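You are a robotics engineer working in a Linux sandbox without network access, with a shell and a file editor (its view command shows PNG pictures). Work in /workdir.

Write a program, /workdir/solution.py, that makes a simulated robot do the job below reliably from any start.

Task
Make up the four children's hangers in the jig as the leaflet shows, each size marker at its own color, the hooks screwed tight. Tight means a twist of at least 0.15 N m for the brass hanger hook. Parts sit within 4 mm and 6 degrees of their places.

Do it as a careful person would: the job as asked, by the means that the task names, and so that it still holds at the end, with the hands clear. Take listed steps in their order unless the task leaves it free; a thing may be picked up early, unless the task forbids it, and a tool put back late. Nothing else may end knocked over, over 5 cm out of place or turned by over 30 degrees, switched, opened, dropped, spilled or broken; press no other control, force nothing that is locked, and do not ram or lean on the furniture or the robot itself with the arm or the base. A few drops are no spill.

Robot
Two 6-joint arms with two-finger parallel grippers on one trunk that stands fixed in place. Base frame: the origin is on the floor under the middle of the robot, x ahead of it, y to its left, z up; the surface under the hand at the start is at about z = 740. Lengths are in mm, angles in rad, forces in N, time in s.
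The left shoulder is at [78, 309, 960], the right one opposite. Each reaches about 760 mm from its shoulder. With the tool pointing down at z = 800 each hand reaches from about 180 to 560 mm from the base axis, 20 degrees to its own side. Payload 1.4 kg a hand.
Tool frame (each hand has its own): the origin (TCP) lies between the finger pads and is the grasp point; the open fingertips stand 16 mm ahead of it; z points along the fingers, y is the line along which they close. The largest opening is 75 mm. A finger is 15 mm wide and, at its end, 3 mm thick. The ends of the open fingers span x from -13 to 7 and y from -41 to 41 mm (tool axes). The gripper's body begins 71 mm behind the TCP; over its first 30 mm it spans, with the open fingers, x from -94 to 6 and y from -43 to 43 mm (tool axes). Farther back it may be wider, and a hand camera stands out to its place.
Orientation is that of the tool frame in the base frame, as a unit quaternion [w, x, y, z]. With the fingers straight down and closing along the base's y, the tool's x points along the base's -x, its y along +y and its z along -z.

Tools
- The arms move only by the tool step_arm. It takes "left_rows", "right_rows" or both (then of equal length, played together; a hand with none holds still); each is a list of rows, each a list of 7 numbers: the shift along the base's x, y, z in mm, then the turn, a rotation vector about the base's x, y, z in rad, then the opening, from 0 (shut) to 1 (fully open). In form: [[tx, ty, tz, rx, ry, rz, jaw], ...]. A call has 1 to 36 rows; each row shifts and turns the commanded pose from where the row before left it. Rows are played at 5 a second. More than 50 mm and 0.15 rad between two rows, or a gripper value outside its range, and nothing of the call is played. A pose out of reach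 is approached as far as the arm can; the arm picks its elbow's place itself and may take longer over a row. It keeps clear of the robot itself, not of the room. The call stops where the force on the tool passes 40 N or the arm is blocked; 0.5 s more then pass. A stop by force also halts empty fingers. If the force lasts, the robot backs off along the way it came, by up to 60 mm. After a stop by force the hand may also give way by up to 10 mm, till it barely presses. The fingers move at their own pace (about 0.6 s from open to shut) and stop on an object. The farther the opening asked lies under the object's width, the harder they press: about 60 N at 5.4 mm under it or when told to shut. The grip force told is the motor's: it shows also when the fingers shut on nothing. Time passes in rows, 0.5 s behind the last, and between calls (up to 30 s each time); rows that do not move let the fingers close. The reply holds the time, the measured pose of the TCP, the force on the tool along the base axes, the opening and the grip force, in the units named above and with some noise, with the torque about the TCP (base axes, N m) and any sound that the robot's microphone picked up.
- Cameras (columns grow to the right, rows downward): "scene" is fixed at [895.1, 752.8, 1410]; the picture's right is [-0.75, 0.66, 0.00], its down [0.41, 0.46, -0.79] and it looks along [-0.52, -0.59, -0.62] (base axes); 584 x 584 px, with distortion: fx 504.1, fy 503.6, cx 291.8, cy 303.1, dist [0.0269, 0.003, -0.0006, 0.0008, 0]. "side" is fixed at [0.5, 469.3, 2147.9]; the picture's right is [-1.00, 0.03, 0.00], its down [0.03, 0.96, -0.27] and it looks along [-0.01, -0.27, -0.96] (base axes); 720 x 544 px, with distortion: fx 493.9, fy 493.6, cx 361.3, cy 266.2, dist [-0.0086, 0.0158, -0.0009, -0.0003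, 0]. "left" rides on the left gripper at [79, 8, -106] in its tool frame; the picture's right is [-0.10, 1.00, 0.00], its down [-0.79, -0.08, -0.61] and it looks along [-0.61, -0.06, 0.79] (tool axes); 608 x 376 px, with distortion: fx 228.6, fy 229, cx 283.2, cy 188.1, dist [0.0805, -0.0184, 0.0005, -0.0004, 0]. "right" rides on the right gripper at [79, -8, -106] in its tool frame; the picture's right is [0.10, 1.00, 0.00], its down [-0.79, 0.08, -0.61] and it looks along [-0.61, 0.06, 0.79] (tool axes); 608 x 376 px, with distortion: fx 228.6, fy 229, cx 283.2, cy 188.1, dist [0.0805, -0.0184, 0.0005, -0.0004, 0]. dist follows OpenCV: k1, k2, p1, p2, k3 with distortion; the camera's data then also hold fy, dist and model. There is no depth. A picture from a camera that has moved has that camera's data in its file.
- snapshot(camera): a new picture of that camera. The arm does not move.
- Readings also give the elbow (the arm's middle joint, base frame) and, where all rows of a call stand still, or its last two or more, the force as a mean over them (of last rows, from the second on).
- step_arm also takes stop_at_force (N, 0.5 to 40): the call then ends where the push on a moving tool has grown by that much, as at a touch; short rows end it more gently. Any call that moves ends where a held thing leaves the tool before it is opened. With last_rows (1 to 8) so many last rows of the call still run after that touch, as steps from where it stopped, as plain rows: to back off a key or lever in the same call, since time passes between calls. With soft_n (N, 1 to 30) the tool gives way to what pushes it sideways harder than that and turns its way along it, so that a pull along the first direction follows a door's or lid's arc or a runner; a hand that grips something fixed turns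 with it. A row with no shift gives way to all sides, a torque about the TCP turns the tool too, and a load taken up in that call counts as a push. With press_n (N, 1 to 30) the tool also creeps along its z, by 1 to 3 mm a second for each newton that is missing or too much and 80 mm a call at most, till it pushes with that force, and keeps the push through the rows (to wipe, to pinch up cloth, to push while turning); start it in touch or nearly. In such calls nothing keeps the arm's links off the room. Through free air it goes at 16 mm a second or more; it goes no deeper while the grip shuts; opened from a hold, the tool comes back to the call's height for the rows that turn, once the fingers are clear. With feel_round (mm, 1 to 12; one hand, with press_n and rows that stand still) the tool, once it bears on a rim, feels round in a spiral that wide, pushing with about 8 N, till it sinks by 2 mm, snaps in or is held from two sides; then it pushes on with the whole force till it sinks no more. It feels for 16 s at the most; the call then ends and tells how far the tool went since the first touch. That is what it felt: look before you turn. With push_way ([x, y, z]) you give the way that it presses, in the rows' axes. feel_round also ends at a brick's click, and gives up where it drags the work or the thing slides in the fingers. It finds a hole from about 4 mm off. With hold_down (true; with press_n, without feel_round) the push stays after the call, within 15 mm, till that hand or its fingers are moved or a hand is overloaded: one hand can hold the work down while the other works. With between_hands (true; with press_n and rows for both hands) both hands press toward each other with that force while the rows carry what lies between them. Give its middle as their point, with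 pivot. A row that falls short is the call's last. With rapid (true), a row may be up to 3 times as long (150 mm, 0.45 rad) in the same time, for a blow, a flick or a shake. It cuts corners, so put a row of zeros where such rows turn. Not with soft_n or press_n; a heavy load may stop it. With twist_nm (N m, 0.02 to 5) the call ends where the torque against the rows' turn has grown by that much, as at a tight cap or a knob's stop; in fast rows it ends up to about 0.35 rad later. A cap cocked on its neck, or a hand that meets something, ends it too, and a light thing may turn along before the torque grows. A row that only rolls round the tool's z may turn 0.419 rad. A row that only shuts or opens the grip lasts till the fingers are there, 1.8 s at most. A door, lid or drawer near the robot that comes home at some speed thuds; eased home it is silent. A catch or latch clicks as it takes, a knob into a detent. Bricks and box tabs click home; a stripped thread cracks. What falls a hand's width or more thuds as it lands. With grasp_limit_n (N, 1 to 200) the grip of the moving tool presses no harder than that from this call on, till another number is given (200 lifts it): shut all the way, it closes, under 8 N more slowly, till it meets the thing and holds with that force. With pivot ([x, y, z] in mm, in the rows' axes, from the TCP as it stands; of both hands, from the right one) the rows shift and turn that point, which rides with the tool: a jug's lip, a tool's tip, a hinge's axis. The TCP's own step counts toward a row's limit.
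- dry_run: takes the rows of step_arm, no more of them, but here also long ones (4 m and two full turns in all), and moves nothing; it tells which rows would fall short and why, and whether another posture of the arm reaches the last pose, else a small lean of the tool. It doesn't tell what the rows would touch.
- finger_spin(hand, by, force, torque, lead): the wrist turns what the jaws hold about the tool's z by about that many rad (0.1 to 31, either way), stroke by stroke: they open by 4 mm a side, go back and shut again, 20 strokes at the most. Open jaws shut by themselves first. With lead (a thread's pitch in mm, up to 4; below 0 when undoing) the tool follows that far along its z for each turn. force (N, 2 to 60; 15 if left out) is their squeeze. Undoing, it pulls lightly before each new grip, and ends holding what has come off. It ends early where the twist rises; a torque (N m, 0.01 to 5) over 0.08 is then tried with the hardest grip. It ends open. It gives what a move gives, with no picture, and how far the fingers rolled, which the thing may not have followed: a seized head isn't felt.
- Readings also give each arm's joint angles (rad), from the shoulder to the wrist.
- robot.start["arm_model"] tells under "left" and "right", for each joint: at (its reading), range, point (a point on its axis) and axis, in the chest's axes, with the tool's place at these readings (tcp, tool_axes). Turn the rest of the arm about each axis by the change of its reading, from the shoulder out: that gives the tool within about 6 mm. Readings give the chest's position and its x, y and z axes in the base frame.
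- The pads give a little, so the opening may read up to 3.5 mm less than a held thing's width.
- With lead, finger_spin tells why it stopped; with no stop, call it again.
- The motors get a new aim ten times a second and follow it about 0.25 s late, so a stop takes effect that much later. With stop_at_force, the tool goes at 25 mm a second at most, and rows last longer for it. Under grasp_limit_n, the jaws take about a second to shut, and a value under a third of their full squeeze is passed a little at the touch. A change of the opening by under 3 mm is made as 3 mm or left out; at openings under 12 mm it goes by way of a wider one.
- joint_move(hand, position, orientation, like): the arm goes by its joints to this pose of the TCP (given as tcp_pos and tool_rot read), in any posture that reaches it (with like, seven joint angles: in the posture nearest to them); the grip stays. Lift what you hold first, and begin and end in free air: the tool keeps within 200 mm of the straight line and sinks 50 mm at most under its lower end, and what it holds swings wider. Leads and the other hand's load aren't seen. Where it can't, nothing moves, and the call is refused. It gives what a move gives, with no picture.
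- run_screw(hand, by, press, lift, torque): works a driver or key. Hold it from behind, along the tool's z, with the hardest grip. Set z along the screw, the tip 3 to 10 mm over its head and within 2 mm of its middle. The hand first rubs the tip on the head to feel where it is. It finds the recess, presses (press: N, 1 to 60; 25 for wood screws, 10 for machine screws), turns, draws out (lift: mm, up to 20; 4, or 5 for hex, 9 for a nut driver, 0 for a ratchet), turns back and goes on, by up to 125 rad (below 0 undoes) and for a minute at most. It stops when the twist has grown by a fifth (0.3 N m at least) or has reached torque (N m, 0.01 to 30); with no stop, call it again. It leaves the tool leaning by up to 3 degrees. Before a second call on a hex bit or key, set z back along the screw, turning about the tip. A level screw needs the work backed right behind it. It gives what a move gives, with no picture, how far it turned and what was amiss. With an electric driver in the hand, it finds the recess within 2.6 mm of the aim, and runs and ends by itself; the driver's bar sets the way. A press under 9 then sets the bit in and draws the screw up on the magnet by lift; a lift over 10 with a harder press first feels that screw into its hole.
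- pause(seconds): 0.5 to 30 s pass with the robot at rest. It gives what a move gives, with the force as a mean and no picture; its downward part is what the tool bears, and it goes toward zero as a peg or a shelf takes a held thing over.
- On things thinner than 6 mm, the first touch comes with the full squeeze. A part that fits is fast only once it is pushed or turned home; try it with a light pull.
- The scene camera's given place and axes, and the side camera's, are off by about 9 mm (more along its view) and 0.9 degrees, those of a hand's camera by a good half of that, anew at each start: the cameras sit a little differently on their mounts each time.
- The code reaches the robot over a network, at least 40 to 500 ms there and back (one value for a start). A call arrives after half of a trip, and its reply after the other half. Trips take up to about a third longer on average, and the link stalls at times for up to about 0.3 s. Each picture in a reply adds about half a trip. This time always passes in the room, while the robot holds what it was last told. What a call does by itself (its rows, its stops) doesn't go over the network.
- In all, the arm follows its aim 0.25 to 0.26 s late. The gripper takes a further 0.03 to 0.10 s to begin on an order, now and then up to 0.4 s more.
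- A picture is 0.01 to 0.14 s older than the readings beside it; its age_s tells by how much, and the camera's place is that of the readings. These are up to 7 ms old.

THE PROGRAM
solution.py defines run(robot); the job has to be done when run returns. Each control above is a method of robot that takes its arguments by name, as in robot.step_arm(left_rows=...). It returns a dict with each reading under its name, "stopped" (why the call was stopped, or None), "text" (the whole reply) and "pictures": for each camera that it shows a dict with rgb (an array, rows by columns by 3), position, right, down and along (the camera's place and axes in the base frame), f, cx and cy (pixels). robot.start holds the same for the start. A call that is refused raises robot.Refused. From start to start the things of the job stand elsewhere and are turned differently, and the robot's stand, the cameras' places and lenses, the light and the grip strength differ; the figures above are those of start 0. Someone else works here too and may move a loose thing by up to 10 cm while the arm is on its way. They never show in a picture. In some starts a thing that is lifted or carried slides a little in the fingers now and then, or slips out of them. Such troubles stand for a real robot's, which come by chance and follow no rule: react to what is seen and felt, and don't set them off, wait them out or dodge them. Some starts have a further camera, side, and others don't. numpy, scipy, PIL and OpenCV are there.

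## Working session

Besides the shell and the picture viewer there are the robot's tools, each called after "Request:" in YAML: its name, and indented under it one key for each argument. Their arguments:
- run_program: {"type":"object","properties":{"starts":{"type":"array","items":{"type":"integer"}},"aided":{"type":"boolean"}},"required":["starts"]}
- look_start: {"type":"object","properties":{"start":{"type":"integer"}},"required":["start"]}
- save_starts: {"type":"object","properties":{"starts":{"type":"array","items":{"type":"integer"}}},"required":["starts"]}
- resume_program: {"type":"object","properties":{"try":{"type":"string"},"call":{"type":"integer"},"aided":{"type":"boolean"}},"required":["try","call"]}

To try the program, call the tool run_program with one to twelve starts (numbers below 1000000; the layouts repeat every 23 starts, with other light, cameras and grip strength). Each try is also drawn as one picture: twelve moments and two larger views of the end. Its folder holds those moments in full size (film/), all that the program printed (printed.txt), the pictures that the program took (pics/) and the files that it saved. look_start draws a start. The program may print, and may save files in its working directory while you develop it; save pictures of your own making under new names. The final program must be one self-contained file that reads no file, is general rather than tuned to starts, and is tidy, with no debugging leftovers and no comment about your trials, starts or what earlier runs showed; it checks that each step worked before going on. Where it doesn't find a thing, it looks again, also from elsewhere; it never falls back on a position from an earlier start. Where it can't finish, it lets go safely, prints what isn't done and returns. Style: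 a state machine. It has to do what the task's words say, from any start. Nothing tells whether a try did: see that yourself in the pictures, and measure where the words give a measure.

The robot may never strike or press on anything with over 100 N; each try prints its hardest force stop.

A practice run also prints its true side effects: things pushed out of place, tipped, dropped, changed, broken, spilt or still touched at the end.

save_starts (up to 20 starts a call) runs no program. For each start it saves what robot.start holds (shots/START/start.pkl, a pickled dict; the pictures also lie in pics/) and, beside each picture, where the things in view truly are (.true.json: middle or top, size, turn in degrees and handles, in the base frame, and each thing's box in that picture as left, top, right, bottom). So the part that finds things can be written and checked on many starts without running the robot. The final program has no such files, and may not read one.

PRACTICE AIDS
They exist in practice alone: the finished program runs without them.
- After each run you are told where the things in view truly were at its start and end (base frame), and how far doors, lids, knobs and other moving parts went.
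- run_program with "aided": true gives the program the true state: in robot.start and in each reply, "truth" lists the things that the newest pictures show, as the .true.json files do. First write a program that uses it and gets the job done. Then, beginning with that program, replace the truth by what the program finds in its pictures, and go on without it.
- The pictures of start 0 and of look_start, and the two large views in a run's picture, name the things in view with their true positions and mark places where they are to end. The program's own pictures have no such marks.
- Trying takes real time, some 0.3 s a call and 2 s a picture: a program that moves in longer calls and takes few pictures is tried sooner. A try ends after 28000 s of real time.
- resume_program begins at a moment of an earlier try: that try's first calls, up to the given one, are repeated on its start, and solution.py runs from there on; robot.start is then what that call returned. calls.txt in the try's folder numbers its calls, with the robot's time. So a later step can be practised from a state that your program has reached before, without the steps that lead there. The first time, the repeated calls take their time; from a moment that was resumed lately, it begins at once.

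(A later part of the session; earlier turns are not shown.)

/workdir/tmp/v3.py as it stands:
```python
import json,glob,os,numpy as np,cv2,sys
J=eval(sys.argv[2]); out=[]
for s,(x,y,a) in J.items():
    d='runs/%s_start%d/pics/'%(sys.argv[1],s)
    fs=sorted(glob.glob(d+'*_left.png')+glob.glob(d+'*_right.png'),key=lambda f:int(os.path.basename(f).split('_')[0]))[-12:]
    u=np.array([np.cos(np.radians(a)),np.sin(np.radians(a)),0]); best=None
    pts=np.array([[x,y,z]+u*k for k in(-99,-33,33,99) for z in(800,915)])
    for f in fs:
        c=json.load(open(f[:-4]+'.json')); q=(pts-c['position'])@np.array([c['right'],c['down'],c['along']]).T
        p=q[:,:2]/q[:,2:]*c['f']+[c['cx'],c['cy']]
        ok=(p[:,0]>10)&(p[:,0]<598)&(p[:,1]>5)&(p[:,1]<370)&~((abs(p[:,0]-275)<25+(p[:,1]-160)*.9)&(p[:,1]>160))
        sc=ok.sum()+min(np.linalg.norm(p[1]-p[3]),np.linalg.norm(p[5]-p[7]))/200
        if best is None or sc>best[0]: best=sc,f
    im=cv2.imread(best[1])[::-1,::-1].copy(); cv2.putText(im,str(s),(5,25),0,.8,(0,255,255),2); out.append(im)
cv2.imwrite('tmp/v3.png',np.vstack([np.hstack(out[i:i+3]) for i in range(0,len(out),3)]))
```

Request:
run_program:
  starts: [260,273,261,253,254,257,259,264,268,271,274,275]

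```text
start 260: the program ran to its end; ended at 3066 s after 1496 calls; force stops 0; side effects: none; picture: runs/045_start260/film.png
truly, at the start (base frame, mm): hanger jig middle [536.0, 284.0, 771.0], turned -122.0 degrees; hanger body middle [520.0, 623.0, 795.0], turned -7.0 degrees; cedar ring middle [379.0, -33.0, 749.0], turned -174.0 degrees; pink size marker middle [517.0, -92.0, 756.0], turned 44.0 degrees; hanger body middle [515.0, 583.0, 795.0], turned -7.0 degrees; cedar ring middle [428.0, 63.0, 752.0], turned -31.0 degrees; yellow size marker middle [506.0, 77.0, 756.0], turned 7.0 degrees; hanger body middle [511.0, 544.0, 795.0], turned -7.0 degrees; cedar ring middle [461.0, -69.0, 752.0], turned 12.0 degrees; green size marker middle [498.0, -144.0, 756.0], turned -90.0 degrees; hanger body middle [506.0, 504.0, 795.0], turned -7.0 degrees; cedar ring middle [389.0, -144.0, 751.0], turned 102.0 degrees; blue size marker middle [472.0, -17.0, 756.0], turned 169.0 degrees; brass hanger hook middle [740.0, -17.0, 745.0], turned -154.0 degrees; brass hanger hook middle [581.0, -24.0, 752.0], turned 89.0 degrees; brass hanger hook middle [571.0, -95.0, 753.0], turned -174.0 degrees
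truly, at the end (base frame, mm): hanger jig middle [534.0, 284.0, 771.0], turned -122.0 degrees; hanger body middle [587.0, 367.0, 803.0], turned -32.0 degrees; cedar ring middle [551.0, 312.0, 822.0], turned -176.0 degrees; pink size marker middle [587.0, 366.0, 835.0], turned 153.0 degrees; hanger body middle [551.0, 311.0, 803.0], turned -32.0 degrees; cedar ring middle [586.0, 366.0, 822.0], turned -2.0 degrees; yellow size marker middle [552.0, 311.0, 835.0], turned 41.0 degrees; hanger body middle [516.0, 255.0, 803.0], turned -33.0 degrees; cedar ring middle [517.0, 255.0, 822.0], turned 45.0 degrees; green size marker middle [516.0, 256.0, 835.0], turned -54.0 degrees; hanger body middle [481.0, 200.0, 803.0], turned -33.0 degrees; cedar ring middle [481.0, 200.0, 822.0], turned 85.0 degrees; blue size marker middle [481.0, 199.0, 835.0], turned -95.0 degrees; brass hanger hook middle [480.0, 200.0, 883.0], turned 146.0 degrees; brass hanger hook middle [587.0, 367.0, 883.0], turned 149.0 degrees; brass hanger hook middle [551.0, 311.0, 883.0], turned 149.0 degrees
Setback: no free way for the left hand.
Setback: the hook cannot be passed on as it is held.
All four hangers are made up; their hooks are tight at 0.28, 0.29, 0.29, 0.30 N m.

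start 273: the program ran to its end; ended at 2818 s after 1528 calls; force stops 0; side effects: none; picture: runs/045_start273/film.png
truly, at the start (base frame, mm): hanger jig middle [437.0, 157.0, 771.0], turned 177.0 degrees; hanger body middle [427.0, 509.0, 795.0], turned 24.0 degrees; cedar ring middle [559.0, -168.0, 750.0], turned -75.0 degrees; pink size marker middle [414.0, -118.0, 756.0], turned 68.0 degrees; hanger body middle [444.0, 473.0, 795.0], turned 24.0 degrees; cedar ring middle [436.0, -245.0, 749.0], turned 25.0 degrees; yellow size marker middle [421.0, 3.0, 756.0], turned -167.0 degrees; hanger body middle [460.0, 436.0, 795.0], turned 24.0 degrees; cedar ring middle [337.0, -123.0, 750.0], turned 148.0 degrees; green size marker middle [417.0, -179.0, 756.0], turned -11.0 degrees; hanger body middle [477.0, 400.0, 795.0], turned 24.0 degrees; cedar ring middle [330.0, -238.0, 749.0], turned -23.0 degrees; blue size marker middle [481.0, -74.0, 756.0], turned 97.0 degrees; brass hanger hook middle [551.0, 32.0, 750.0], turned 51.0 degrees; brass hanger hook middle [586.0, -43.0, 745.0], turned 19.0 degrees; brass hanger hook middle [502.0, -119.0, 753.0], turned 82.0 degrees
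truly, at the end (base frame, mm): hanger jig middle [437.0, 158.0, 771.0], turned 180.0 degrees; hanger body middle [536.0, 158.0, 803.0], turned -90.0 degrees; cedar ring middle [403.0, 159.0, 822.0], turned -47.0 degrees; pink size marker middle [536.0, 158.0, 835.0], turned 68.0 degrees; hanger body middle [470.0, 158.0, 803.0], turned -90.0 degrees; cedar ring middle [337.0, 159.0, 822.0], turned 36.0 degrees; yellow size marker middle [470.0, 158.0, 835.0], turned 178.0 degrees; hanger body middle [404.0, 158.0, 803.0], turned -90.0 degrees; cedar ring middle [536.0, 157.0, 822.0], turned 145.0 degrees; green size marker middle [404.0, 157.0, 835.0], turned -18.0 degrees; hanger body middle [338.0, 159.0, 803.0], turned -90.0 degrees; cedar ring middle [470.0, 157.0, 822.0], turned -36.0 degrees; blue size marker middle [339.0, 159.0, 835.0], turned 78.0 degrees; brass hanger hook middle [536.0, 158.0, 883.0], turned 86.0 degrees; brass hanger hook middle [404.0, 159.0, 883.0], turned 92.0 degrees; brass hanger hook middle [470.0, 158.0, 883.0], turned 92.0 degrees
Setback: the ring is not where it was.
Setback: the hook is not where it was.
Setback: the hook is not where it was.
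All four hangers are made up; their hooks are tight at 0.33, 0.29, 0.29, 0.29 N m.

start 261: the program ran to its end; ended at 3021 s after 1376 calls; force stops 0; side effects: none; picture: runs/045_start261/film.png
truly, at the start (base frame, mm): hanger jig middle [419.0, 209.0, 771.0], turned 10.0 degrees; hanger body middle [503.0, 523.0, 795.0], turned 5.0 degrees; cedar ring middle [336.0, -27.0, 752.0], turned 25.0 degrees; pink size marker middle [430.0, -106.0, 756.0], turned 64.0 degrees; hanger body middle [506.0, 484.0, 795.0], turned 5.0 degrees; cedar ring middle [366.0, -75.0, 752.0], turned 99.0 degrees; yellow size marker middle [415.0, 55.0, 750.0], turned -176.0 degrees; hanger body middle [510.0, 444.0, 795.0], turned 5.0 degrees; cedar ring middle [358.0, -129.0, 752.0], turned -177.0 degrees; green size marker middle [479.0, -248.0, 750.0], turned 16.0 degrees; hanger body middle [513.0, 404.0, 795.0], turned 5.0 degrees; cedar ring middle [395.0, -234.0, 752.0], turned 40.0 degrees; blue size marker middle [434.0, -64.0, 756.0], turned -81.0 degrees; brass hanger hook middle [627.0, 19.0, 745.0], turned 172.0 degrees; brass hanger hook middle [520.0, -33.0, 750.0], turned -63.0 degrees; brass hanger hook middle [480.0, -101.0, 753.0], turned 98.0 degrees
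truly, at the end (base frame, mm): hanger jig middle [418.0, 207.0, 771.0], turned 10.0 degrees; hanger body middle [515.0, 224.0, 803.0], turned -80.0 degrees; cedar ring middle [514.0, 224.0, 822.0], turned 67.0 degrees; pink size marker middle [320.0, 189.0, 835.0], turned 56.0 degrees; hanger body middle [450.0, 213.0, 803.0], turned -80.0 degrees; cedar ring middle [451.0, 212.0, 822.0], turned 155.0 degrees; yellow size marker middle [385.0, 201.0, 835.0], turned 143.0 degrees; hanger body middle [385.0, 201.0, 803.0], turned -80.0 degrees; cedar ring middle [385.0, 201.0, 822.0], turned -33.0 degrees; green size marker middle [451.0, 213.0, 835.0], turned 167.0 degrees; hanger body middle [321.0, 189.0, 803.0], turned -80.0 degrees; cedar ring middle [320.0, 189.0, 822.0], turned 94.0 degrees; blue size marker middle [515.0, 224.0, 835.0], turned 175.0 degrees; brass hanger hook middle [385.0, 201.0, 883.0], turned 97.0 degrees; brass hanger hook middle [515.0, 225.0, 883.0], turned 101.0 degrees; brass hanger hook middle [450.0, 213.0, 883.0], turned 98.0 degrees
Setback: no free way for the left hand.
All four hangers are made up; their hooks are tight at 0.29, 0.29, 0.32, 0.28 N m.

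start 253: the program ran to its end; ended at 2797 s after 1517 calls; force stops 0; side effects: none; picture: runs/045_start253/film.png
truly, at the start (base frame, mm): hanger jig middle [508.0, 170.0, 771.0], turned -90.0 degrees; hanger body middle [519.0, 485.0, 795.0], turned 1.0 degrees; cedar ring middle [484.0, -131.0, 752.0], turned -72.0 degrees; pink size marker middle [499.0, -183.0, 756.0], turned -113.0 degrees; hanger body middle [520.0, 445.0, 795.0], turned 1.0 degrees; cedar ring middle [523.0, -62.0, 752.0], turned -166.0 degrees; yellow size marker middle [520.0, 7.0, 750.0], turned -175.0 degrees; hanger body middle [520.0, 405.0, 795.0], turned 1.0 degrees; cedar ring middle [442.0, -68.0, 752.0], turned 45.0 degrees; green size marker middle [548.0, -274.0, 756.0], turned 159.0 degrees; hanger body middle [521.0, 365.0, 795.0], turned 1.0 degrees; cedar ring middle [604.0, -285.0, 749.0], turned -7.0 degrees; blue size marker middle [380.0, -73.0, 748.0], turned 124.0 degrees; brass hanger hook middle [575.0, -40.0, 788.0], turned 7.0 degrees; brass hanger hook middle [583.0, -106.0, 788.0], turned 7.0 degrees; brass hanger hook middle [556.0, -176.0, 753.0], turned -174.0 degrees
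truly, at the end (base frame, mm): hanger jig middle [506.0, 169.0, 771.0], turned -90.0 degrees; hanger body middle [507.0, 268.0, 803.0], turned 0.0 degrees; cedar ring middle [506.0, 202.0, 822.0], turned -157.0 degrees; pink size marker middle [507.0, 268.0, 835.0], turned -82.0 degrees; hanger body middle [506.0, 202.0, 803.0], turned 0.0 degrees; cedar ring middle [506.0, 136.0, 822.0], turned -166.0 degrees; yellow size marker middle [507.0, 202.0, 835.0], turned 107.0 degrees; hanger body middle [506.0, 136.0, 803.0], turned 0.0 degrees; cedar ring middle [505.0, 69.0, 822.0], turned 63.0 degrees; green size marker middle [506.0, 135.0, 835.0], turned -145.0 degrees; hanger body middle [506.0, 70.0, 803.0], turned 0.0 degrees; cedar ring middle [507.0, 269.0, 822.0], turned 170.0 degrees; blue size marker middle [507.0, 69.0, 835.0], turned 84.0 degrees; brass hanger hook middle [506.0, 70.0, 883.0], turned 2.0 degrees; brass hanger hook middle [506.0, 136.0, 883.0], turned 2.0 degrees; brass hanger hook middle [506.0, 202.0, 883.0], turned 178.0 degrees
Setback: the ring is not where it was.
All four hangers are made up; their hooks are tight at 0.29, 0.31, 0.29, 0.29 N m.

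start 254: the program ran to its end; ended at 2954 s after 1662 calls; force stops 0; side effects: none; picture: runs/045_start254/film.png
truly, at the start (base frame, mm): hanger jig middle [485.0, 210.0, 771.0], turned -12.0 degrees; hanger body middle [470.0, 513.0, 795.0], turned 8.0 degrees; cedar ring middle [518.0, -59.0, 752.0], turned 42.0 degrees; pink size marker middle [491.0, -189.0, 756.0], turned -36.0 degrees; hanger body middle [476.0, 474.0, 795.0], turned 8.0 degrees; cedar ring middle [390.0, -18.0, 752.0], turned 176.0 degrees; yellow size marker middle [510.0, 0.0, 752.0], turned -166.0 degrees; hanger body middle [482.0, 434.0, 795.0], turned 8.0 degrees; cedar ring middle [547.0, -282.0, 752.0], turned -24.0 degrees; green size marker middle [505.0, -230.0, 756.0], turned 99.0 degrees; hanger body middle [488.0, 394.0, 795.0], turned 8.0 degrees; cedar ring middle [384.0, -185.0, 750.0], turned -158.0 degrees; blue size marker middle [506.0, -141.0, 756.0], turned 16.0 degrees; brass hanger hook middle [759.0, -62.0, 745.0], turned 70.0 degrees; brass hanger hook middle [630.0, -58.0, 749.0], turned -69.0 degrees; brass hanger hook middle [544.0, -205.0, 753.0], turned 91.0 degrees
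truly, at the end (base frame, mm): hanger jig middle [497.0, 214.0, 771.0], turned -13.0 degrees; hanger body middle [400.0, 237.0, 803.0], turned 76.0 degrees; cedar ring middle [527.0, 206.0, 822.0], turned -143.0 degrees; pink size marker middle [400.0, 237.0, 835.0], turned -27.0 degrees; hanger body middle [464.0, 221.0, 803.0], turned 76.0 degrees; cedar ring middle [593.0, 190.0, 822.0], turned -106.0 degrees; yellow size marker middle [465.0, 221.0, 835.0], turned -76.0 degrees; hanger body middle [528.0, 206.0, 803.0], turned 77.0 degrees; cedar ring middle [400.0, 236.0, 822.0], turned 168.0 degrees; green size marker middle [528.0, 206.0, 835.0], turned 140.0 degrees; hanger body middle [593.0, 191.0, 803.0], turned 76.0 degrees; cedar ring middle [464.0, 220.0, 822.0], turned -72.0 degrees; blue size marker middle [593.0, 190.0, 835.0], turned 58.0 degrees; brass hanger hook middle [464.0, 221.0, 883.0], turned -104.0 degrees; brass hanger hook middle [592.0, 191.0, 883.0], turned -105.0 degrees; brass hanger hook middle [528.0, 206.0, 883.0], turned -104.0 degrees
All four hangers are made up; their hooks are tight at 0.30, 0.28, 0.30, 0.32 N m.

start 257: the program ran to its end; ended at 3029 s after 1536 calls; force stops 0; side effects: none; picture: runs/045_start257/film.png
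truly, at the start (base frame, mm): hanger jig middle [549.0, 104.0, 771.0], turned 4.0 degrees; hanger body middle [520.0, 523.0, 795.0], turned -1.0 degrees; cedar ring middle [468.0, -24.0, 752.0], turned 57.0 degrees; pink size marker middle [423.0, -179.0, 756.0], turned 23.0 degrees; hanger body middle [520.0, 483.0, 795.0], turned -1.0 degrees; cedar ring middle [559.0, -166.0, 752.0], turned 13.0 degrees; yellow size marker middle [517.0, -53.0, 756.0], turned -92.0 degrees; hanger body middle [519.0, 443.0, 795.0], turned -1.0 degrees; cedar ring middle [401.0, -127.0, 750.0], turned -59.0 degrees; green size marker middle [499.0, -280.0, 756.0], turned 150.0 degrees; hanger body middle [518.0, 403.0, 795.0], turned -1.0 degrees; cedar ring middle [442.0, -249.0, 752.0], turned 88.0 degrees; blue size marker middle [457.0, -131.0, 756.0], turned -44.0 degrees; brass hanger hook middle [638.0, -46.0, 748.0], turned -139.0 degrees; brass hanger hook middle [617.0, -155.0, 751.0], turned 38.0 degrees; brass hanger hook middle [588.0, -220.0, 753.0], turned -99.0 degrees
truly, at the end (base frame, mm): hanger jig middle [551.0, 106.0, 771.0], turned 5.0 degrees; hanger body middle [649.0, 114.0, 803.0], turned -85.0 degrees; cedar ring middle [452.0, 97.0, 822.0], turned 87.0 degrees; pink size marker middle [451.0, 97.0, 835.0], turned -43.0 degrees; hanger body middle [583.0, 108.0, 803.0], turned -85.0 degrees; cedar ring middle [584.0, 108.0, 822.0], turned -169.0 degrees; yellow size marker middle [518.0, 102.0, 835.0], turned 91.0 degrees; hanger body middle [518.0, 103.0, 803.0], turned -85.0 degrees; cedar ring middle [648.0, 114.0, 822.0], turned -95.0 degrees; green size marker middle [584.0, 108.0, 835.0], turned 129.0 degrees; hanger body middle [452.0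, 97.0, 803.0], turned -85.0 degrees; cedar ring middle [518.0, 103.0, 822.0], turned 33.0 degrees; blue size marker middle [649.0, 114.0, 835.0], turned -94.0 degrees; brass hanger hook middle [452.0, 97.0, 883.0], turned 95.0 degrees; brass hanger hook middle [649.0, 114.0, 883.0], turned -85.0 degrees; brass hanger hook middle [518.0, 102.0, 883.0], turned -85.0 degrees
All four hangers are made up; their hooks are tight at 0.28, 0.29, 0.28, 0.28 N m.

start 259: the program ran to its end; ended at 3428 s after 1570 calls; force stops 0; side effects: none; picture: runs/045_start259/film.png
truly, at the start (base frame, mm): hanger jig middle [508.0, 220.0, 771.0], turned -90.0 degrees; hanger body middle [529.0, 553.0, 795.0], turned 10.0 degrees; cedar ring middle [428.0, 44.0, 751.0], turned 30.0 degrees; pink size marker middle [498.0, -128.0, 756.0], turned -90.0 degrees; hanger body middle [536.0, 513.0, 795.0], turned 10.0 degrees; cedar ring middle [450.0, -117.0, 752.0], turned 57.0 degrees; yellow size marker middle [524.0, 39.0, 756.0], turned 35.0 degrees; hanger body middle [544.0, 474.0, 795.0], turned 10.0 degrees; cedar ring middle [379.0, -145.0, 749.0], turned 100.0 degrees; green size marker middle [496.0, -174.0, 756.0], turned 32.0 degrees; hanger body middle [551.0, 435.0, 795.0], turned 10.0 degrees; cedar ring middle [387.0, -32.0, 751.0], turned -155.0 degrees; blue size marker middle [505.0, -31.0, 756.0], turned 137.0 degrees; brass hanger hook middle [617.0, 56.0, 745.0], turned -150.0 degrees; brass hanger hook middle [677.0, -35.0, 745.0], turned 176.0 degrees; brass hanger hook middle [547.0, -128.0, 753.0], turned -58.0 degrees
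truly, at the end (base frame, mm): hanger jig middle [506.0, 220.0, 771.0], turned -90.0 degrees; hanger body middle [506.0, 319.0, 803.0], turned 0.0 degrees; cedar ring middle [507.0, 120.0, 822.0], turned 121.0 degrees; pink size marker middle [506.0, 319.0, 835.0], turned -4.0 degrees; hanger body middle [506.0, 253.0, 803.0], turned 0.0 degrees; cedar ring middle [505.0, 319.0, 822.0], turned 117.0 degrees; yellow size marker middle [506.0, 252.0, 835.0], turned 7.0 degrees; hanger body middle [506.0, 187.0, 803.0], turned 0.0 degrees; cedar ring middle [506.0, 252.0, 822.0], turned 158.0 degrees; green size marker middle [506.0, 187.0, 835.0], turned 74.0 degrees; hanger body middle [507.0, 121.0, 803.0], turned 0.0 degrees; cedar ring middle [505.0, 186.0, 822.0], turned -104.0 degrees; blue size marker middle [506.0, 120.0, 835.0], turned 136.0 degrees; brass hanger hook middle [506.0, 121.0, 883.0], turned -179.0 degrees; brass hanger hook middle [506.0, 253.0, 883.0], turned 179.0 degrees; brass hanger hook middle [507.0, 187.0, 883.0], turned 0.0 degrees
Setback: the green is not where it was.
All four hangers are made up; their hooks are tight at 0.28, 0.30, 0.28, 0.28 N m.

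start 264: the program ran to its end; ended at 2826 s after 1577 calls; force stops 0; side effects: none; picture: runs/045_start264/film.png
truly, at the start (base frame, mm): hanger jig middle [505.0, 204.0, 771.0], turned 180.0 degrees; hanger body middle [466.0, 444.0, 795.0], turned 3.0 degrees; cedar ring middle [412.0, -85.0, 752.0], turned -49.0 degrees; pink size marker middle [498.0, -228.0, 756.0], turned -90.0 degrees; hanger body middle [468.0, 404.0, 795.0], turned 3.0 degrees; cedar ring middle [471.0, -151.0, 752.0], turned 4.0 degrees; yellow size marker middle [524.0, -63.0, 756.0], turned -116.0 degrees; hanger body middle [470.0, 364.0, 795.0], turned 3.0 degrees; cedar ring middle [430.0, -228.0, 752.0], turned 90.0 degrees; green size marker middle [498.0, -294.0, 756.0], turned -90.0 degrees; hanger body middle [473.0, 324.0, 795.0], turned 3.0 degrees; cedar ring middle [419.0, -288.0, 752.0], turned 23.0 degrees; blue size marker middle [383.0, -143.0, 752.0], turned 29.0 degrees; brass hanger hook middle [595.0, -119.0, 752.0], turned 150.0 degrees; brass hanger hook middle [568.0, -162.0, 788.0], turned 0.0 degrees; brass hanger hook middle [556.0, -246.0, 753.0], turned -14.0 degrees
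truly, at the end (base frame, mm): hanger jig middle [500.0, 184.0, 771.0], turned -178.0 degrees; hanger body middle [598.0, 189.0, 803.0], turned -88.0 degrees; cedar ring middle [400.0, 180.0, 822.0], turned 3.0 degrees; pink size marker middle [597.0, 188.0, 835.0], turned -148.0 degrees; hanger body middle [532.0, 185.0, 803.0], turned -88.0 degrees; cedar ring middle [599.0, 189.0, 823.0], turned 10.0 degrees; yellow size marker middle [532.0, 185.0, 835.0], turned -121.0 degrees; hanger body middle [467.0, 181.0, 803.0], turned -87.0 degrees; cedar ring middle [467.0, 183.0, 823.0], turned -14.0 degrees; green size marker middle [467.0, 182.0, 835.0], turned 161.0 degrees; hanger body middle [400.0, 180.0, 803.0], turned -88.0 degrees; cedar ring middle [532.0, 185.0, 822.0], turned -51.0 degrees; blue size marker middle [400.0, 181.0, 835.0], turned -71.0 degrees; brass hanger hook middle [598.0, 189.0, 883.0], turned 94.0 degrees; brass hanger hook middle [400.0, 180.0, 883.0], turned -88.0 degrees; brass hanger hook middle [467.0, 181.0, 883.0], turned -85.0 degrees
All four hangers are made up; their hooks are tight at 0.28, 0.28, 0.28, 0.30 N m.

start 268: the program ran to its end; ended at 2994 s after 1589 calls; force stops 0; side effects: none; picture: runs/045_start268/film.png
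truly, at the start (base frame, mm): hanger jig middle [502.0, 230.0, 771.0], turned -31.0 degrees; hanger body middle [428.0, 544.0, 795.0], turned -1.0 degrees; cedar ring middle [346.0, 28.0, 752.0], turned -179.0 degrees; pink size marker middle [413.0, -107.0, 756.0], turned -7.0 degrees; hanger body middle [427.0, 504.0, 795.0], turned -1.0 degrees; cedar ring middle [390.0, -185.0, 752.0], turned 153.0 degrees; yellow size marker middle [428.0, -8.0, 756.0], turned -102.0 degrees; hanger body middle [427.0, 464.0, 795.0], turned -1.0 degrees; cedar ring middle [499.0, -142.0, 752.0], turned 9.0 degrees; green size marker middle [496.0, -226.0, 756.0], turned 174.0 degrees; hanger body middle [426.0, 424.0, 795.0], turned -1.0 degrees; cedar ring middle [330.0, -131.0, 749.0], turned -5.0 degrees; blue size marker middle [448.0, -62.0, 756.0], turned -90.0 degrees; brass hanger hook middle [633.0, -10.0, 745.0], turned 177.0 degrees; brass hanger hook middle [572.0, -63.0, 749.0], turned -141.0 degrees; brass hanger hook middle [561.0, -127.0, 749.0], turned -157.0 degrees
truly, at the end (base frame, mm): hanger jig middle [501.0, 226.0, 771.0], turned -33.0 degrees; hanger body middle [417.0, 280.0, 803.0], turned 57.0 degrees; cedar ring middle [583.0, 174.0, 822.0], turned -122.0 degrees; pink size marker middle [417.0, 280.0, 835.0], turned -25.0 degrees; hanger body middle [472.0, 244.0, 803.0], turned 57.0 degrees; cedar ring middle [472.0, 243.0, 822.0], turned -155.0 degrees; yellow size marker middle [472.0, 244.0, 835.0], turned -78.0 degrees; hanger body middle [528.0, 209.0, 803.0], turned 57.0 degrees; cedar ring middle [416.0, 279.0, 822.0], turned 41.0 degrees; green size marker middle [528.0, 209.0, 835.0], turned 10.0 degrees; hanger body middle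 [583.0, 173.0, 803.0], turned 57.0 degrees; cedar ring middle [528.0, 208.0, 822.0], turned 95.0 degrees; blue size marker middle [583.0, 173.0, 835.0], turned -142.0 degrees; brass hanger hook middle [528.0, 208.0, 883.0], turned -124.0 degrees; brass hanger hook middle [583.0, 173.0, 883.0], turned -123.0 degrees; brass hanger hook middle [472.0, 244.0, 883.0], turned -126.0 degrees
All four hangers are made up; their hooks are tight at 0.31, 0.28, 0.31, 0.28 N m.

start 271: the program ran to its end; ended at 2110 s after 1188 calls; force stops 0; side effects: none; picture: runs/045_start271/film.png
truly, at the start (base frame, mm): hanger jig middle [453.0, 272.0, 771.0], turned 95.0 degrees; hanger body middle [447.0, 604.0, 795.0], turned -9.0 degrees; cedar ring middle [400.0, -159.0, 752.0], turned -177.0 degrees; pink size marker middle [410.0, -59.0, 756.0], turned 74.0 degrees; hanger body middle [441.0, 565.0, 795.0], turned -9.0 degrees; cedar ring middle [339.0, -20.0, 752.0], turned 94.0 degrees; yellow size marker middle [285.0, 68.0, 752.0], turned 11.0 degrees; hanger body middle [435.0, 525.0, 795.0], turned -9.0 degrees; cedar ring middle [344.0, -86.0, 752.0], turned 94.0 degrees; green size marker middle [469.0, -197.0, 750.0], turned -175.0 degrees; hanger body middle [428.0, 486.0, 795.0], turned -9.0 degrees; cedar ring middle [337.0, -150.0, 752.0], turned 161.0 degrees; blue size marker middle [407.0, -15.0, 756.0], turned -86.0 degrees; brass hanger hook middle [472.0, 56.0, 788.0], turned 4.0 degrees; brass hanger hook middle [477.0, -10.0, 788.0], turned 4.0 degrees; brass hanger hook middle [482.0, -75.0, 788.0], turned 4.0 degrees
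truly, at the end (base frame, mm): hanger jig middle [453.0, 272.0, 771.0], turned 95.0 degrees; hanger body middle [444.0, 371.0, 803.0], turned 5.0 degrees; cedar ring middle [450.0, 305.0, 822.0], turned -178.0 degrees; pink size marker middle [463.0, 174.0, 835.0], turned 168.0 degrees; hanger body middle [450.0, 305.0, 803.0], turned 5.0 degrees; cedar ring middle [463.0, 174.0, 822.0], turned 120.0 degrees; yellow size marker middle [456.0, 239.0, 835.0], turned -125.0 degrees; hanger body middle [456.0, 239.0, 803.0], turned 5.0 degrees; cedar ring middle [457.0, 240.0, 822.0], turned 176.0 degrees; green size marker middle [451.0, 305.0, 835.0], turned -2.0 degrees; hanger body middle [462.0, 173.0, 803.0], turned 5.0 degrees; cedar ring middle [444.0, 371.0, 822.0], turned 124.0 degrees; blue size marker middle [445.0, 370.0, 835.0], turned 3.0 degrees; brass hanger hook middle [463.0, 173.0, 883.0], turned 6.0 degrees; brass hanger hook middle [456.0, 239.0, 883.0], turned 5.0 degrees; brass hanger hook middle [444.0, 371.0, 883.0], turned 3.0 degrees
All four hangers are made up; their hooks are tight at 0.29, 0.28, 0.30, 0.29 N m.

start 274: the program ran to its end; ended at 11027 s after 4891 calls; force stops 2, the hardest at 50 N; side effects: none; picture: runs/045_start274/film.png
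truly, at the start (base frame, mm): hanger jig middle [340.0, 250.0, 771.0], turned 179.0 degrees; hanger body middle [390.0, 569.0, 795.0], turned 13.0 degrees; cedar ring middle [280.0, 87.0, 749.0], turned 117.0 degrees; pink size marker middle [429.0, -122.0, 756.0], turned -152.0 degrees; hanger body middle [399.0, 530.0, 795.0], turned 13.0 degrees; cedar ring middle [278.0, 21.0, 749.0], turned 50.0 degrees; yellow size marker middle [413.0, 45.0, 756.0], turned 70.0 degrees; hanger body middle [408.0, 490.0, 795.0], turned 13.0 degrees; cedar ring middle [361.0, -1.0, 752.0], turned -31.0 degrees; green size marker middle [376.0, -143.0, 756.0], turned 19.0 degrees; hanger body middle [417.0, 451.0, 795.0], turned 13.0 degrees; cedar ring middle [297.0, -156.0, 752.0], turned 168.0 degrees; blue size marker middle [450.0, -43.0, 756.0], turned 107.0 degrees; brass hanger hook middle [516.0, 96.0, 745.0], turned 85.0 degrees; brass hanger hook middle [505.0, 8.0, 750.0], turned -116.0 degrees; brass hanger hook middle [493.0, -117.0, 752.0], turned 36.0 degrees
truly, at the end (base frame, mm): hanger jig middle [346.0, 261.0, 771.0], turned -167.0 degrees; hanger body middle [389.0, 351.0, 764.0], turned -57.0 degrees; cedar ring middle [315.0, 253.0, 822.0], turned 8.0 degrees; pink size marker middle [429.0, -122.0, 756.0], turned -152.0 degrees; hanger body middle [445.0, 272.0, 804.0], turned -77.0 degrees; cedar ring middle [251.0, 239.0, 822.0], turned -26.0 degrees; yellow size marker middle [413.0, 45.0, 756.0], turned 70.0 degrees; hanger body middle [314.0, 254.0, 803.0], turned -77.0 degrees; cedar ring middle [361.0, -1.0, 752.0], turned -31.0 degrees; green size marker middle [314.0, 254.0, 835.0], turned 21.0 degrees; hanger body middle [250.0,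 239.0, 803.0], turned -77.0 degrees; cedar ring middle [297.0, -156.0, 752.0], turned 168.0 degrees; blue size marker middle [249.0, 239.0, 835.0], turned -159.0 degrees; brass hanger hook middle [314.0, 254.0, 883.0], turned 104.0 degrees; brass hanger hook middle [581.0, -31.0, 745.0], turned -114.0 degrees; brass hanger hook middle [250.0, 239.0, 883.0], turned 102.0 degrees
Setback: the left arm has run into something.
Setback: the left arm has run into something.
Setback: the body does not sit in the fingers as it should.
Setback: the body does not sit in the fingers as it should.
Setback: the body does not sit in the fingers as it should.
Setback: the right hand was stopped on its way.
Setback: the hook is not where it was.
Not done: the body at the pink patch.
Not done: the body at the yellow patch.
Not done: the ring at the pink patch.
Not done: the ring at the yellow patch.
Not done: the size marker at the pink patch.
Not done: the size marker at the yellow patch.
Not done: the hook at the pink patch.
Not done: the hook at the yellow patch.

start 275: the program ran to its end; ended at 3332 s after 1574 calls; force stops 0; side effects: none; picture: runs/045_start275/film.png
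truly, at the start (base frame, mm): hanger jig middle [426.0, 206.0, 771.0], turned -177.0 degrees; hanger body middle [479.0, 616.0, 795.0], turned -16.0 degrees; cedar ring middle [333.0, 84.0, 750.0], turned -126.0 degrees; pink size marker middle [448.0, -78.0, 756.0], turned -90.0 degrees; hanger body middle [468.0, 578.0, 795.0], turned -16.0 degrees; cedar ring middle [397.0, -2.0, 752.0], turned 48.0 degrees; yellow size marker middle [445.0, 101.0, 752.0], turned -55.0 degrees; hanger body middle [457.0, 539.0, 795.0], turned -16.0 degrees; cedar ring middle [391.0, -74.0, 752.0], turned 172.0 degrees; green size marker middle [476.0, -129.0, 756.0], turned 37.0 degrees; hanger body middle [446.0, 501.0, 795.0], turned -16.0 degrees; cedar ring middle [371.0, -190.0, 750.0], turned 60.0 degrees; blue size marker middle [478.0, 34.0, 756.0], turned -55.0 degrees; brass hanger hook middle [521.0, 80.0, 753.0], turned -114.0 degrees; brass hanger hook middle [572.0, 66.0, 749.0], turned 135.0 degrees; brass hanger hook middle [499.0, -43.0, 753.0], turned -9.0 degrees
truly, at the end (base frame, mm): hanger jig middle [427.0, 211.0, 771.0], turned -174.0 degrees; hanger body middle [459.0, 214.0, 803.0], turned -84.0 degrees; cedar ring middle [460.0, 214.0, 822.0], turned -175.0 degrees; pink size marker middle [448.0, -78.0, 756.0], turned -90.0 degrees; hanger body middle [394.0, 208.0, 803.0], turned -84.0 degrees; cedar ring middle [395.0, 208.0, 822.0], turned 40.0 degrees; yellow size marker middle [460.0, 215.0, 835.0], turned -7.0 degrees; hanger body middle [467.0, 423.0, 745.0], turned -14.0 degrees; cedar ring middle [328.0, 201.0, 822.0], turned -55.0 degrees; green size marker middle [394.0, 207.0, 835.0], turned 41.0 degrees; hanger body middle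 [328.0, 201.0, 803.0], turned -84.0 degrees; cedar ring middle [371.0, -190.0, 750.0], turned 60.0 degrees; blue size marker middle [328.0, 201.0, 835.0], turned -22.0 degrees; brass hanger hook middle [459.0, 215.0, 883.0], turned 98.0 degrees; brass hanger hook middle [328.0, 202.0, 883.0], turned 97.0 degrees; brass hanger hook middle [394.0, 208.0, 883.0], turned 96.0 degrees
Setback: the body slipped out of the fingers.
Setback: there is no way to take the body.
Setback: there is no way to take the body.
Setback: there is no way to take the body.
Setback: there is no way to take the body.
Setback: there is no way to take the body.
Setback: there is no way to take the body.
Setback: there is no way to take the body.
Setback: there is no way to take the body.
Setback: there is no way to take the body.
Setback: there is no way to take the body.
Setback: there is no way to take the body.
Setback: there is no way to take the body.
Setback: there is no way to take the body.
Setback: there is no way to take the body.
Setback: there is no way to take the body.
Setback: there is no way to take the body.
Setback: there is no way to take the body.
Setback: there is no way to take the body.
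Setback: there is no way to take the body.
Setback: there is no way to take the body.
Setback: there is no way to take the body.
Setback: there is no way to take the body.
Setback: there is no way to take the body.
Not done: the body at the pink patch.
Not done: the ring at the pink patch.
Not done: the size marker at the pink patch.
Not done: the hook at the pink patch.
```

```bash
cd /workdir && cmp solution.py tmp/final_045.py && echo same && timeout 100 python3 tmp/v3.py 045 "{260:(534,284,-122),273:(437,158,180),261:(418,207,10),253:(506,169,-90),254:(497,214,-13),257:(551,106,5),259:(506,220,-90),264:(500,184,-178),268:(501,226,-33),271:(453,272,95),274:(346,261,-167),275:(427,211,-174)}"; ls -la tmp/v3.png; ls runs/045_start274 runs/045_start275
```

```text
same
-rw-r--r-- 1 agent agent 4212208 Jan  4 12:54 tmp/v3.png
runs/045_start274:
calls.txt
film
film.png
pics
printed.txt
solution.py

runs/045_start275:
calls.txt
film
film.png
pics
printed.txt
solution.py
```

View /workdir/runs/045_start274/film.png

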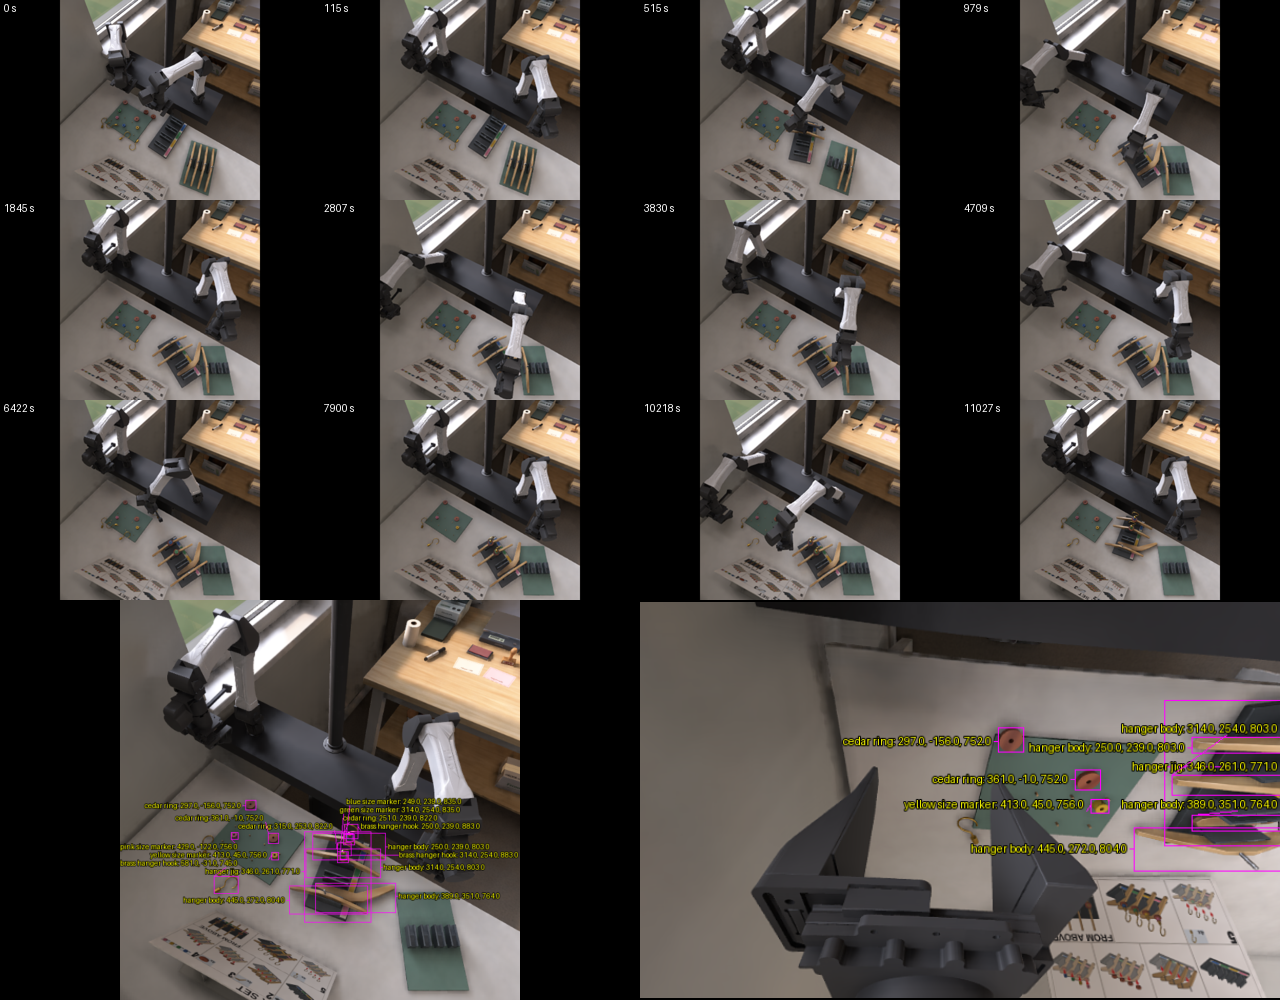

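View /workdir/runs/045_start275/film.png

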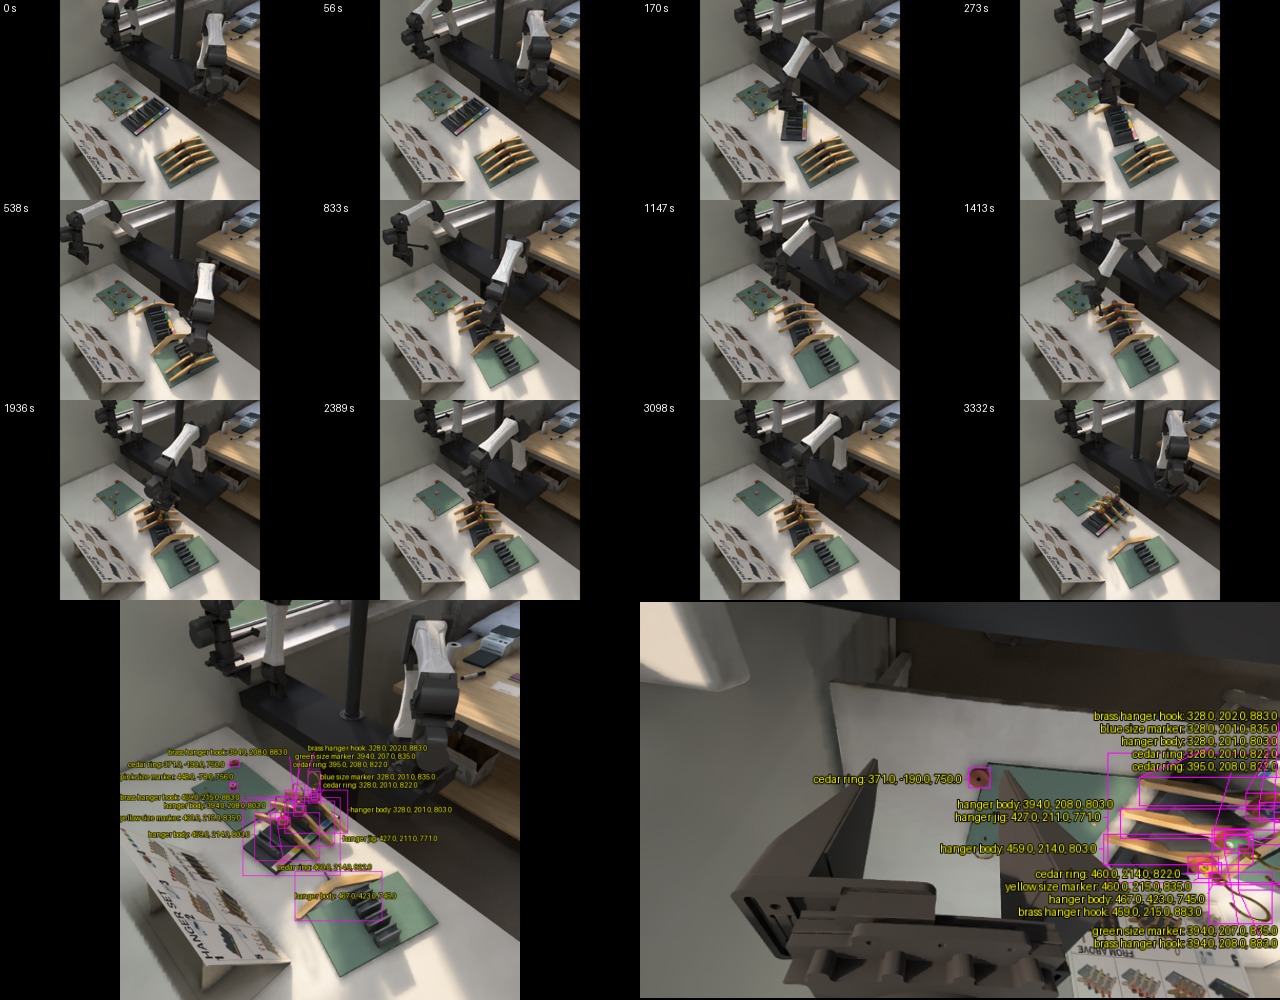

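View /workdir/tmp/v3.png

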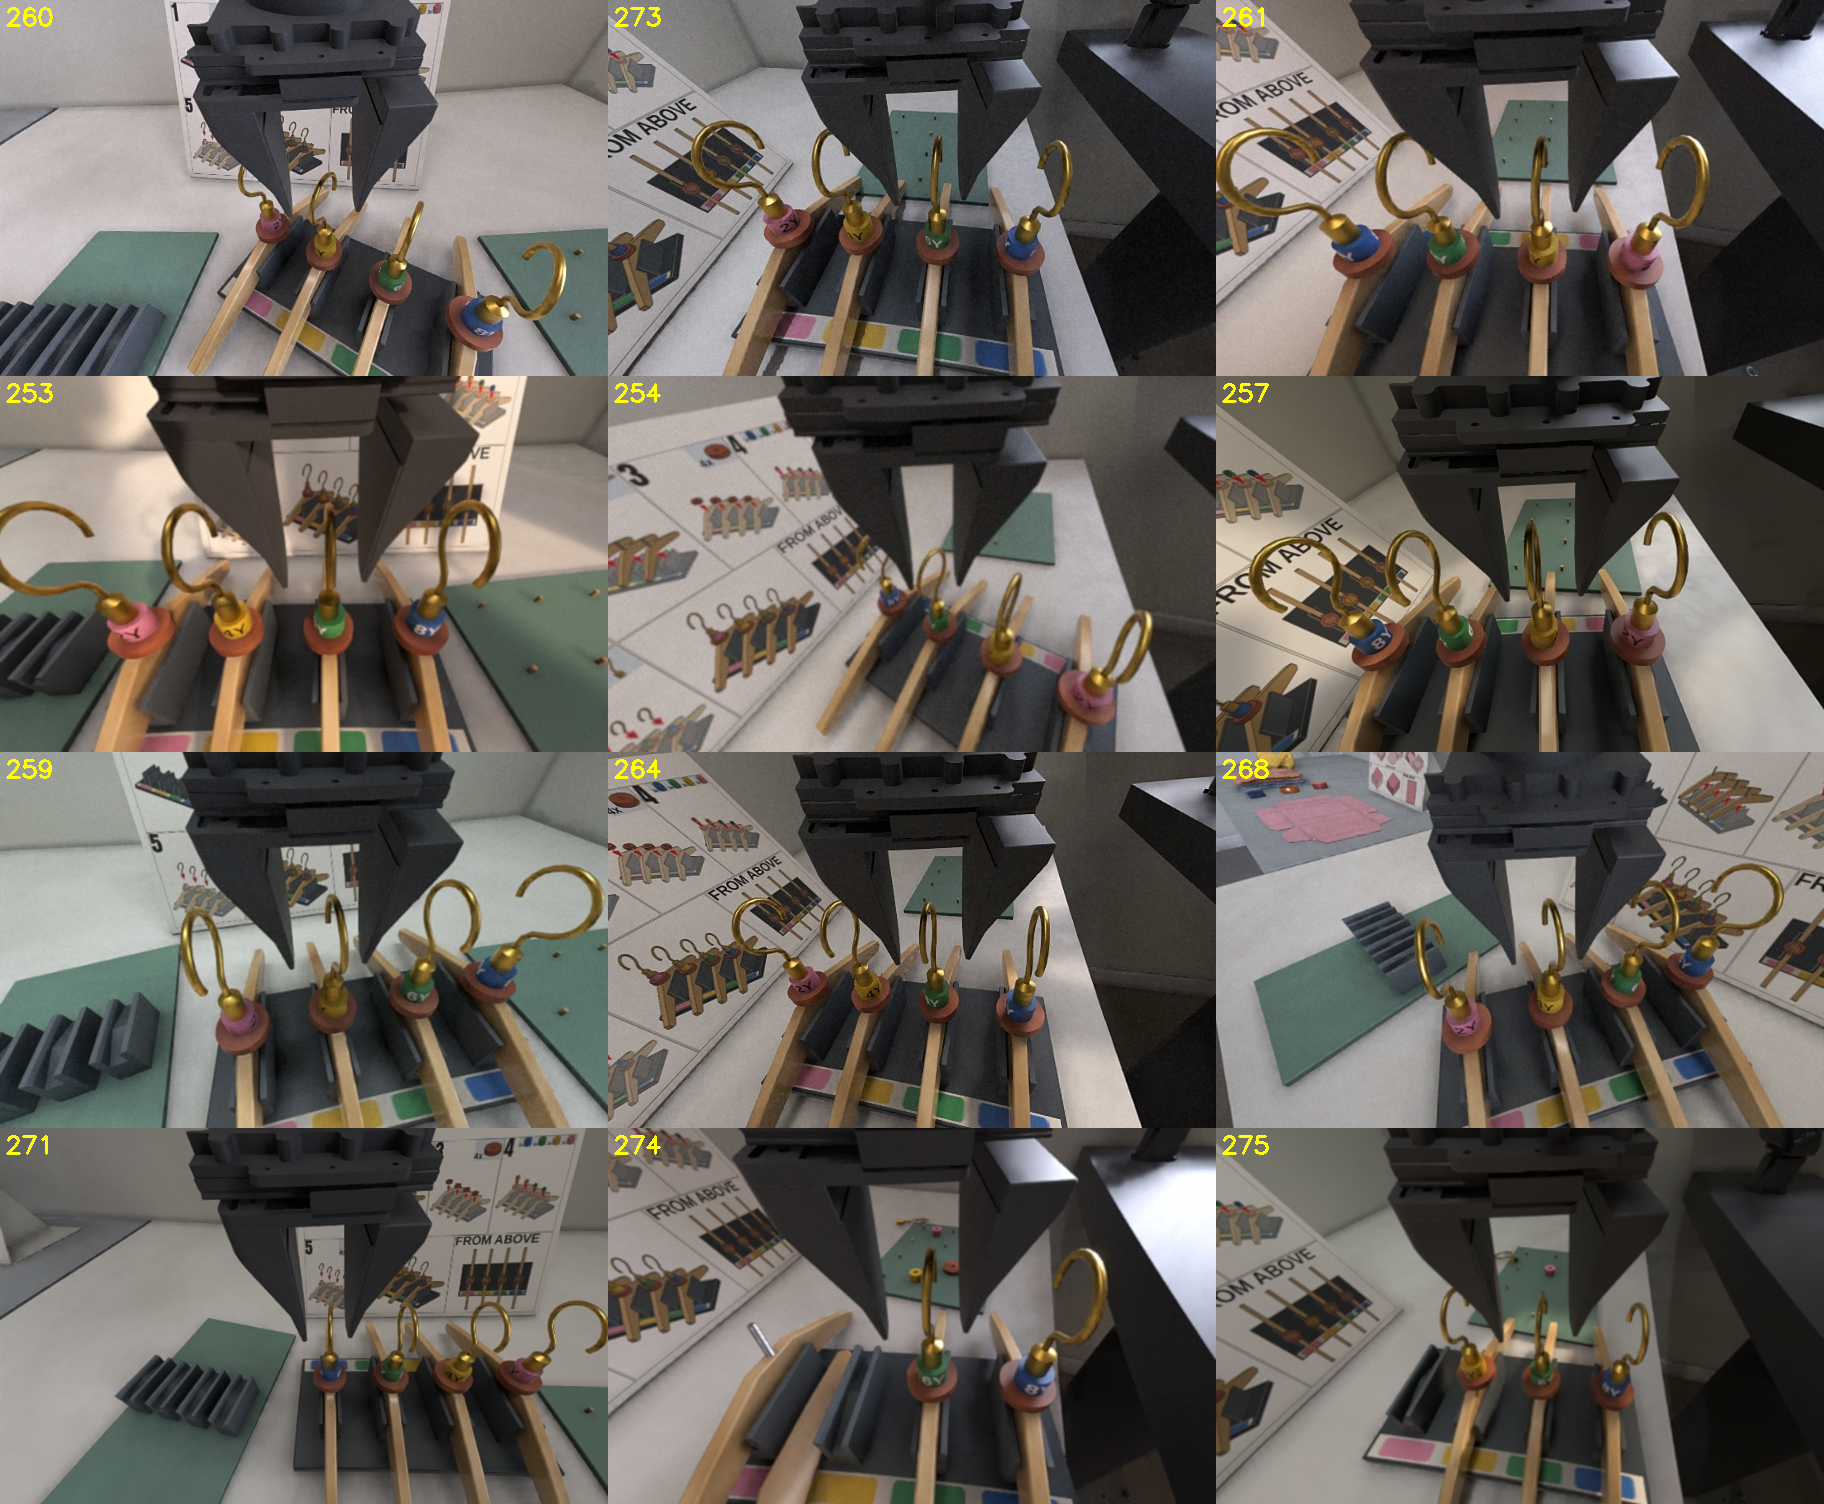

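```bash
cd /workdir && head -c 500 runs/045_start274/calls.txt; echo; grep -n -i -E "stop(ped)?[: ]|block" runs/045_start274/calls.txt | cut -c1-200 | head -12; cmp solution.py runs/045_start274/solution.py && echo "solution.py is the version that ran"; grep -n -E "open\(|imwrite|pickle|truth|\.save\(|trace" solution.py | head; grep -n -E "^(import|from) " solution.py
```

```text
1 0.2 s snapshot
2 4.5 s step_arm
3 4.9 s snapshot
4 11.4 s step_arm
5 11.8 s snapshot
6 14.3 s step_arm
7 14.7 s snapshot
8 17.2 s step_arm
9 17.6 s snapshot
10 22.5 s step_arm
11 22.9 s snapshot
12 25.9 s step_arm
13 26.3 s snapshot
14 31.0 s step_arm
15 31.4 s snapshot
16 34.1 s step_arm
17 34.5 s snapshot
18 38.0 s step_arm
19 38.4 s snapshot
20 42.1 s step_arm
21 42.5 s snapshot
22 46.8 s step_arm
23 47.2 s snapshot
24 52.5 s step_arm
25 52.9 s snapshot
26 56.7 s step_arm
27 57.1 s snapshot
solution.py is the version that ran
7:import collections
8:import copy
9:import itertools
10:import math
12:import cv2
13:import numpy as np
14:from scipy.interpolate import splev, splprep
15:from scipy.spatial import ConvexHull, cKDTree
16:from scipy.spatial.transform import Rotation
```

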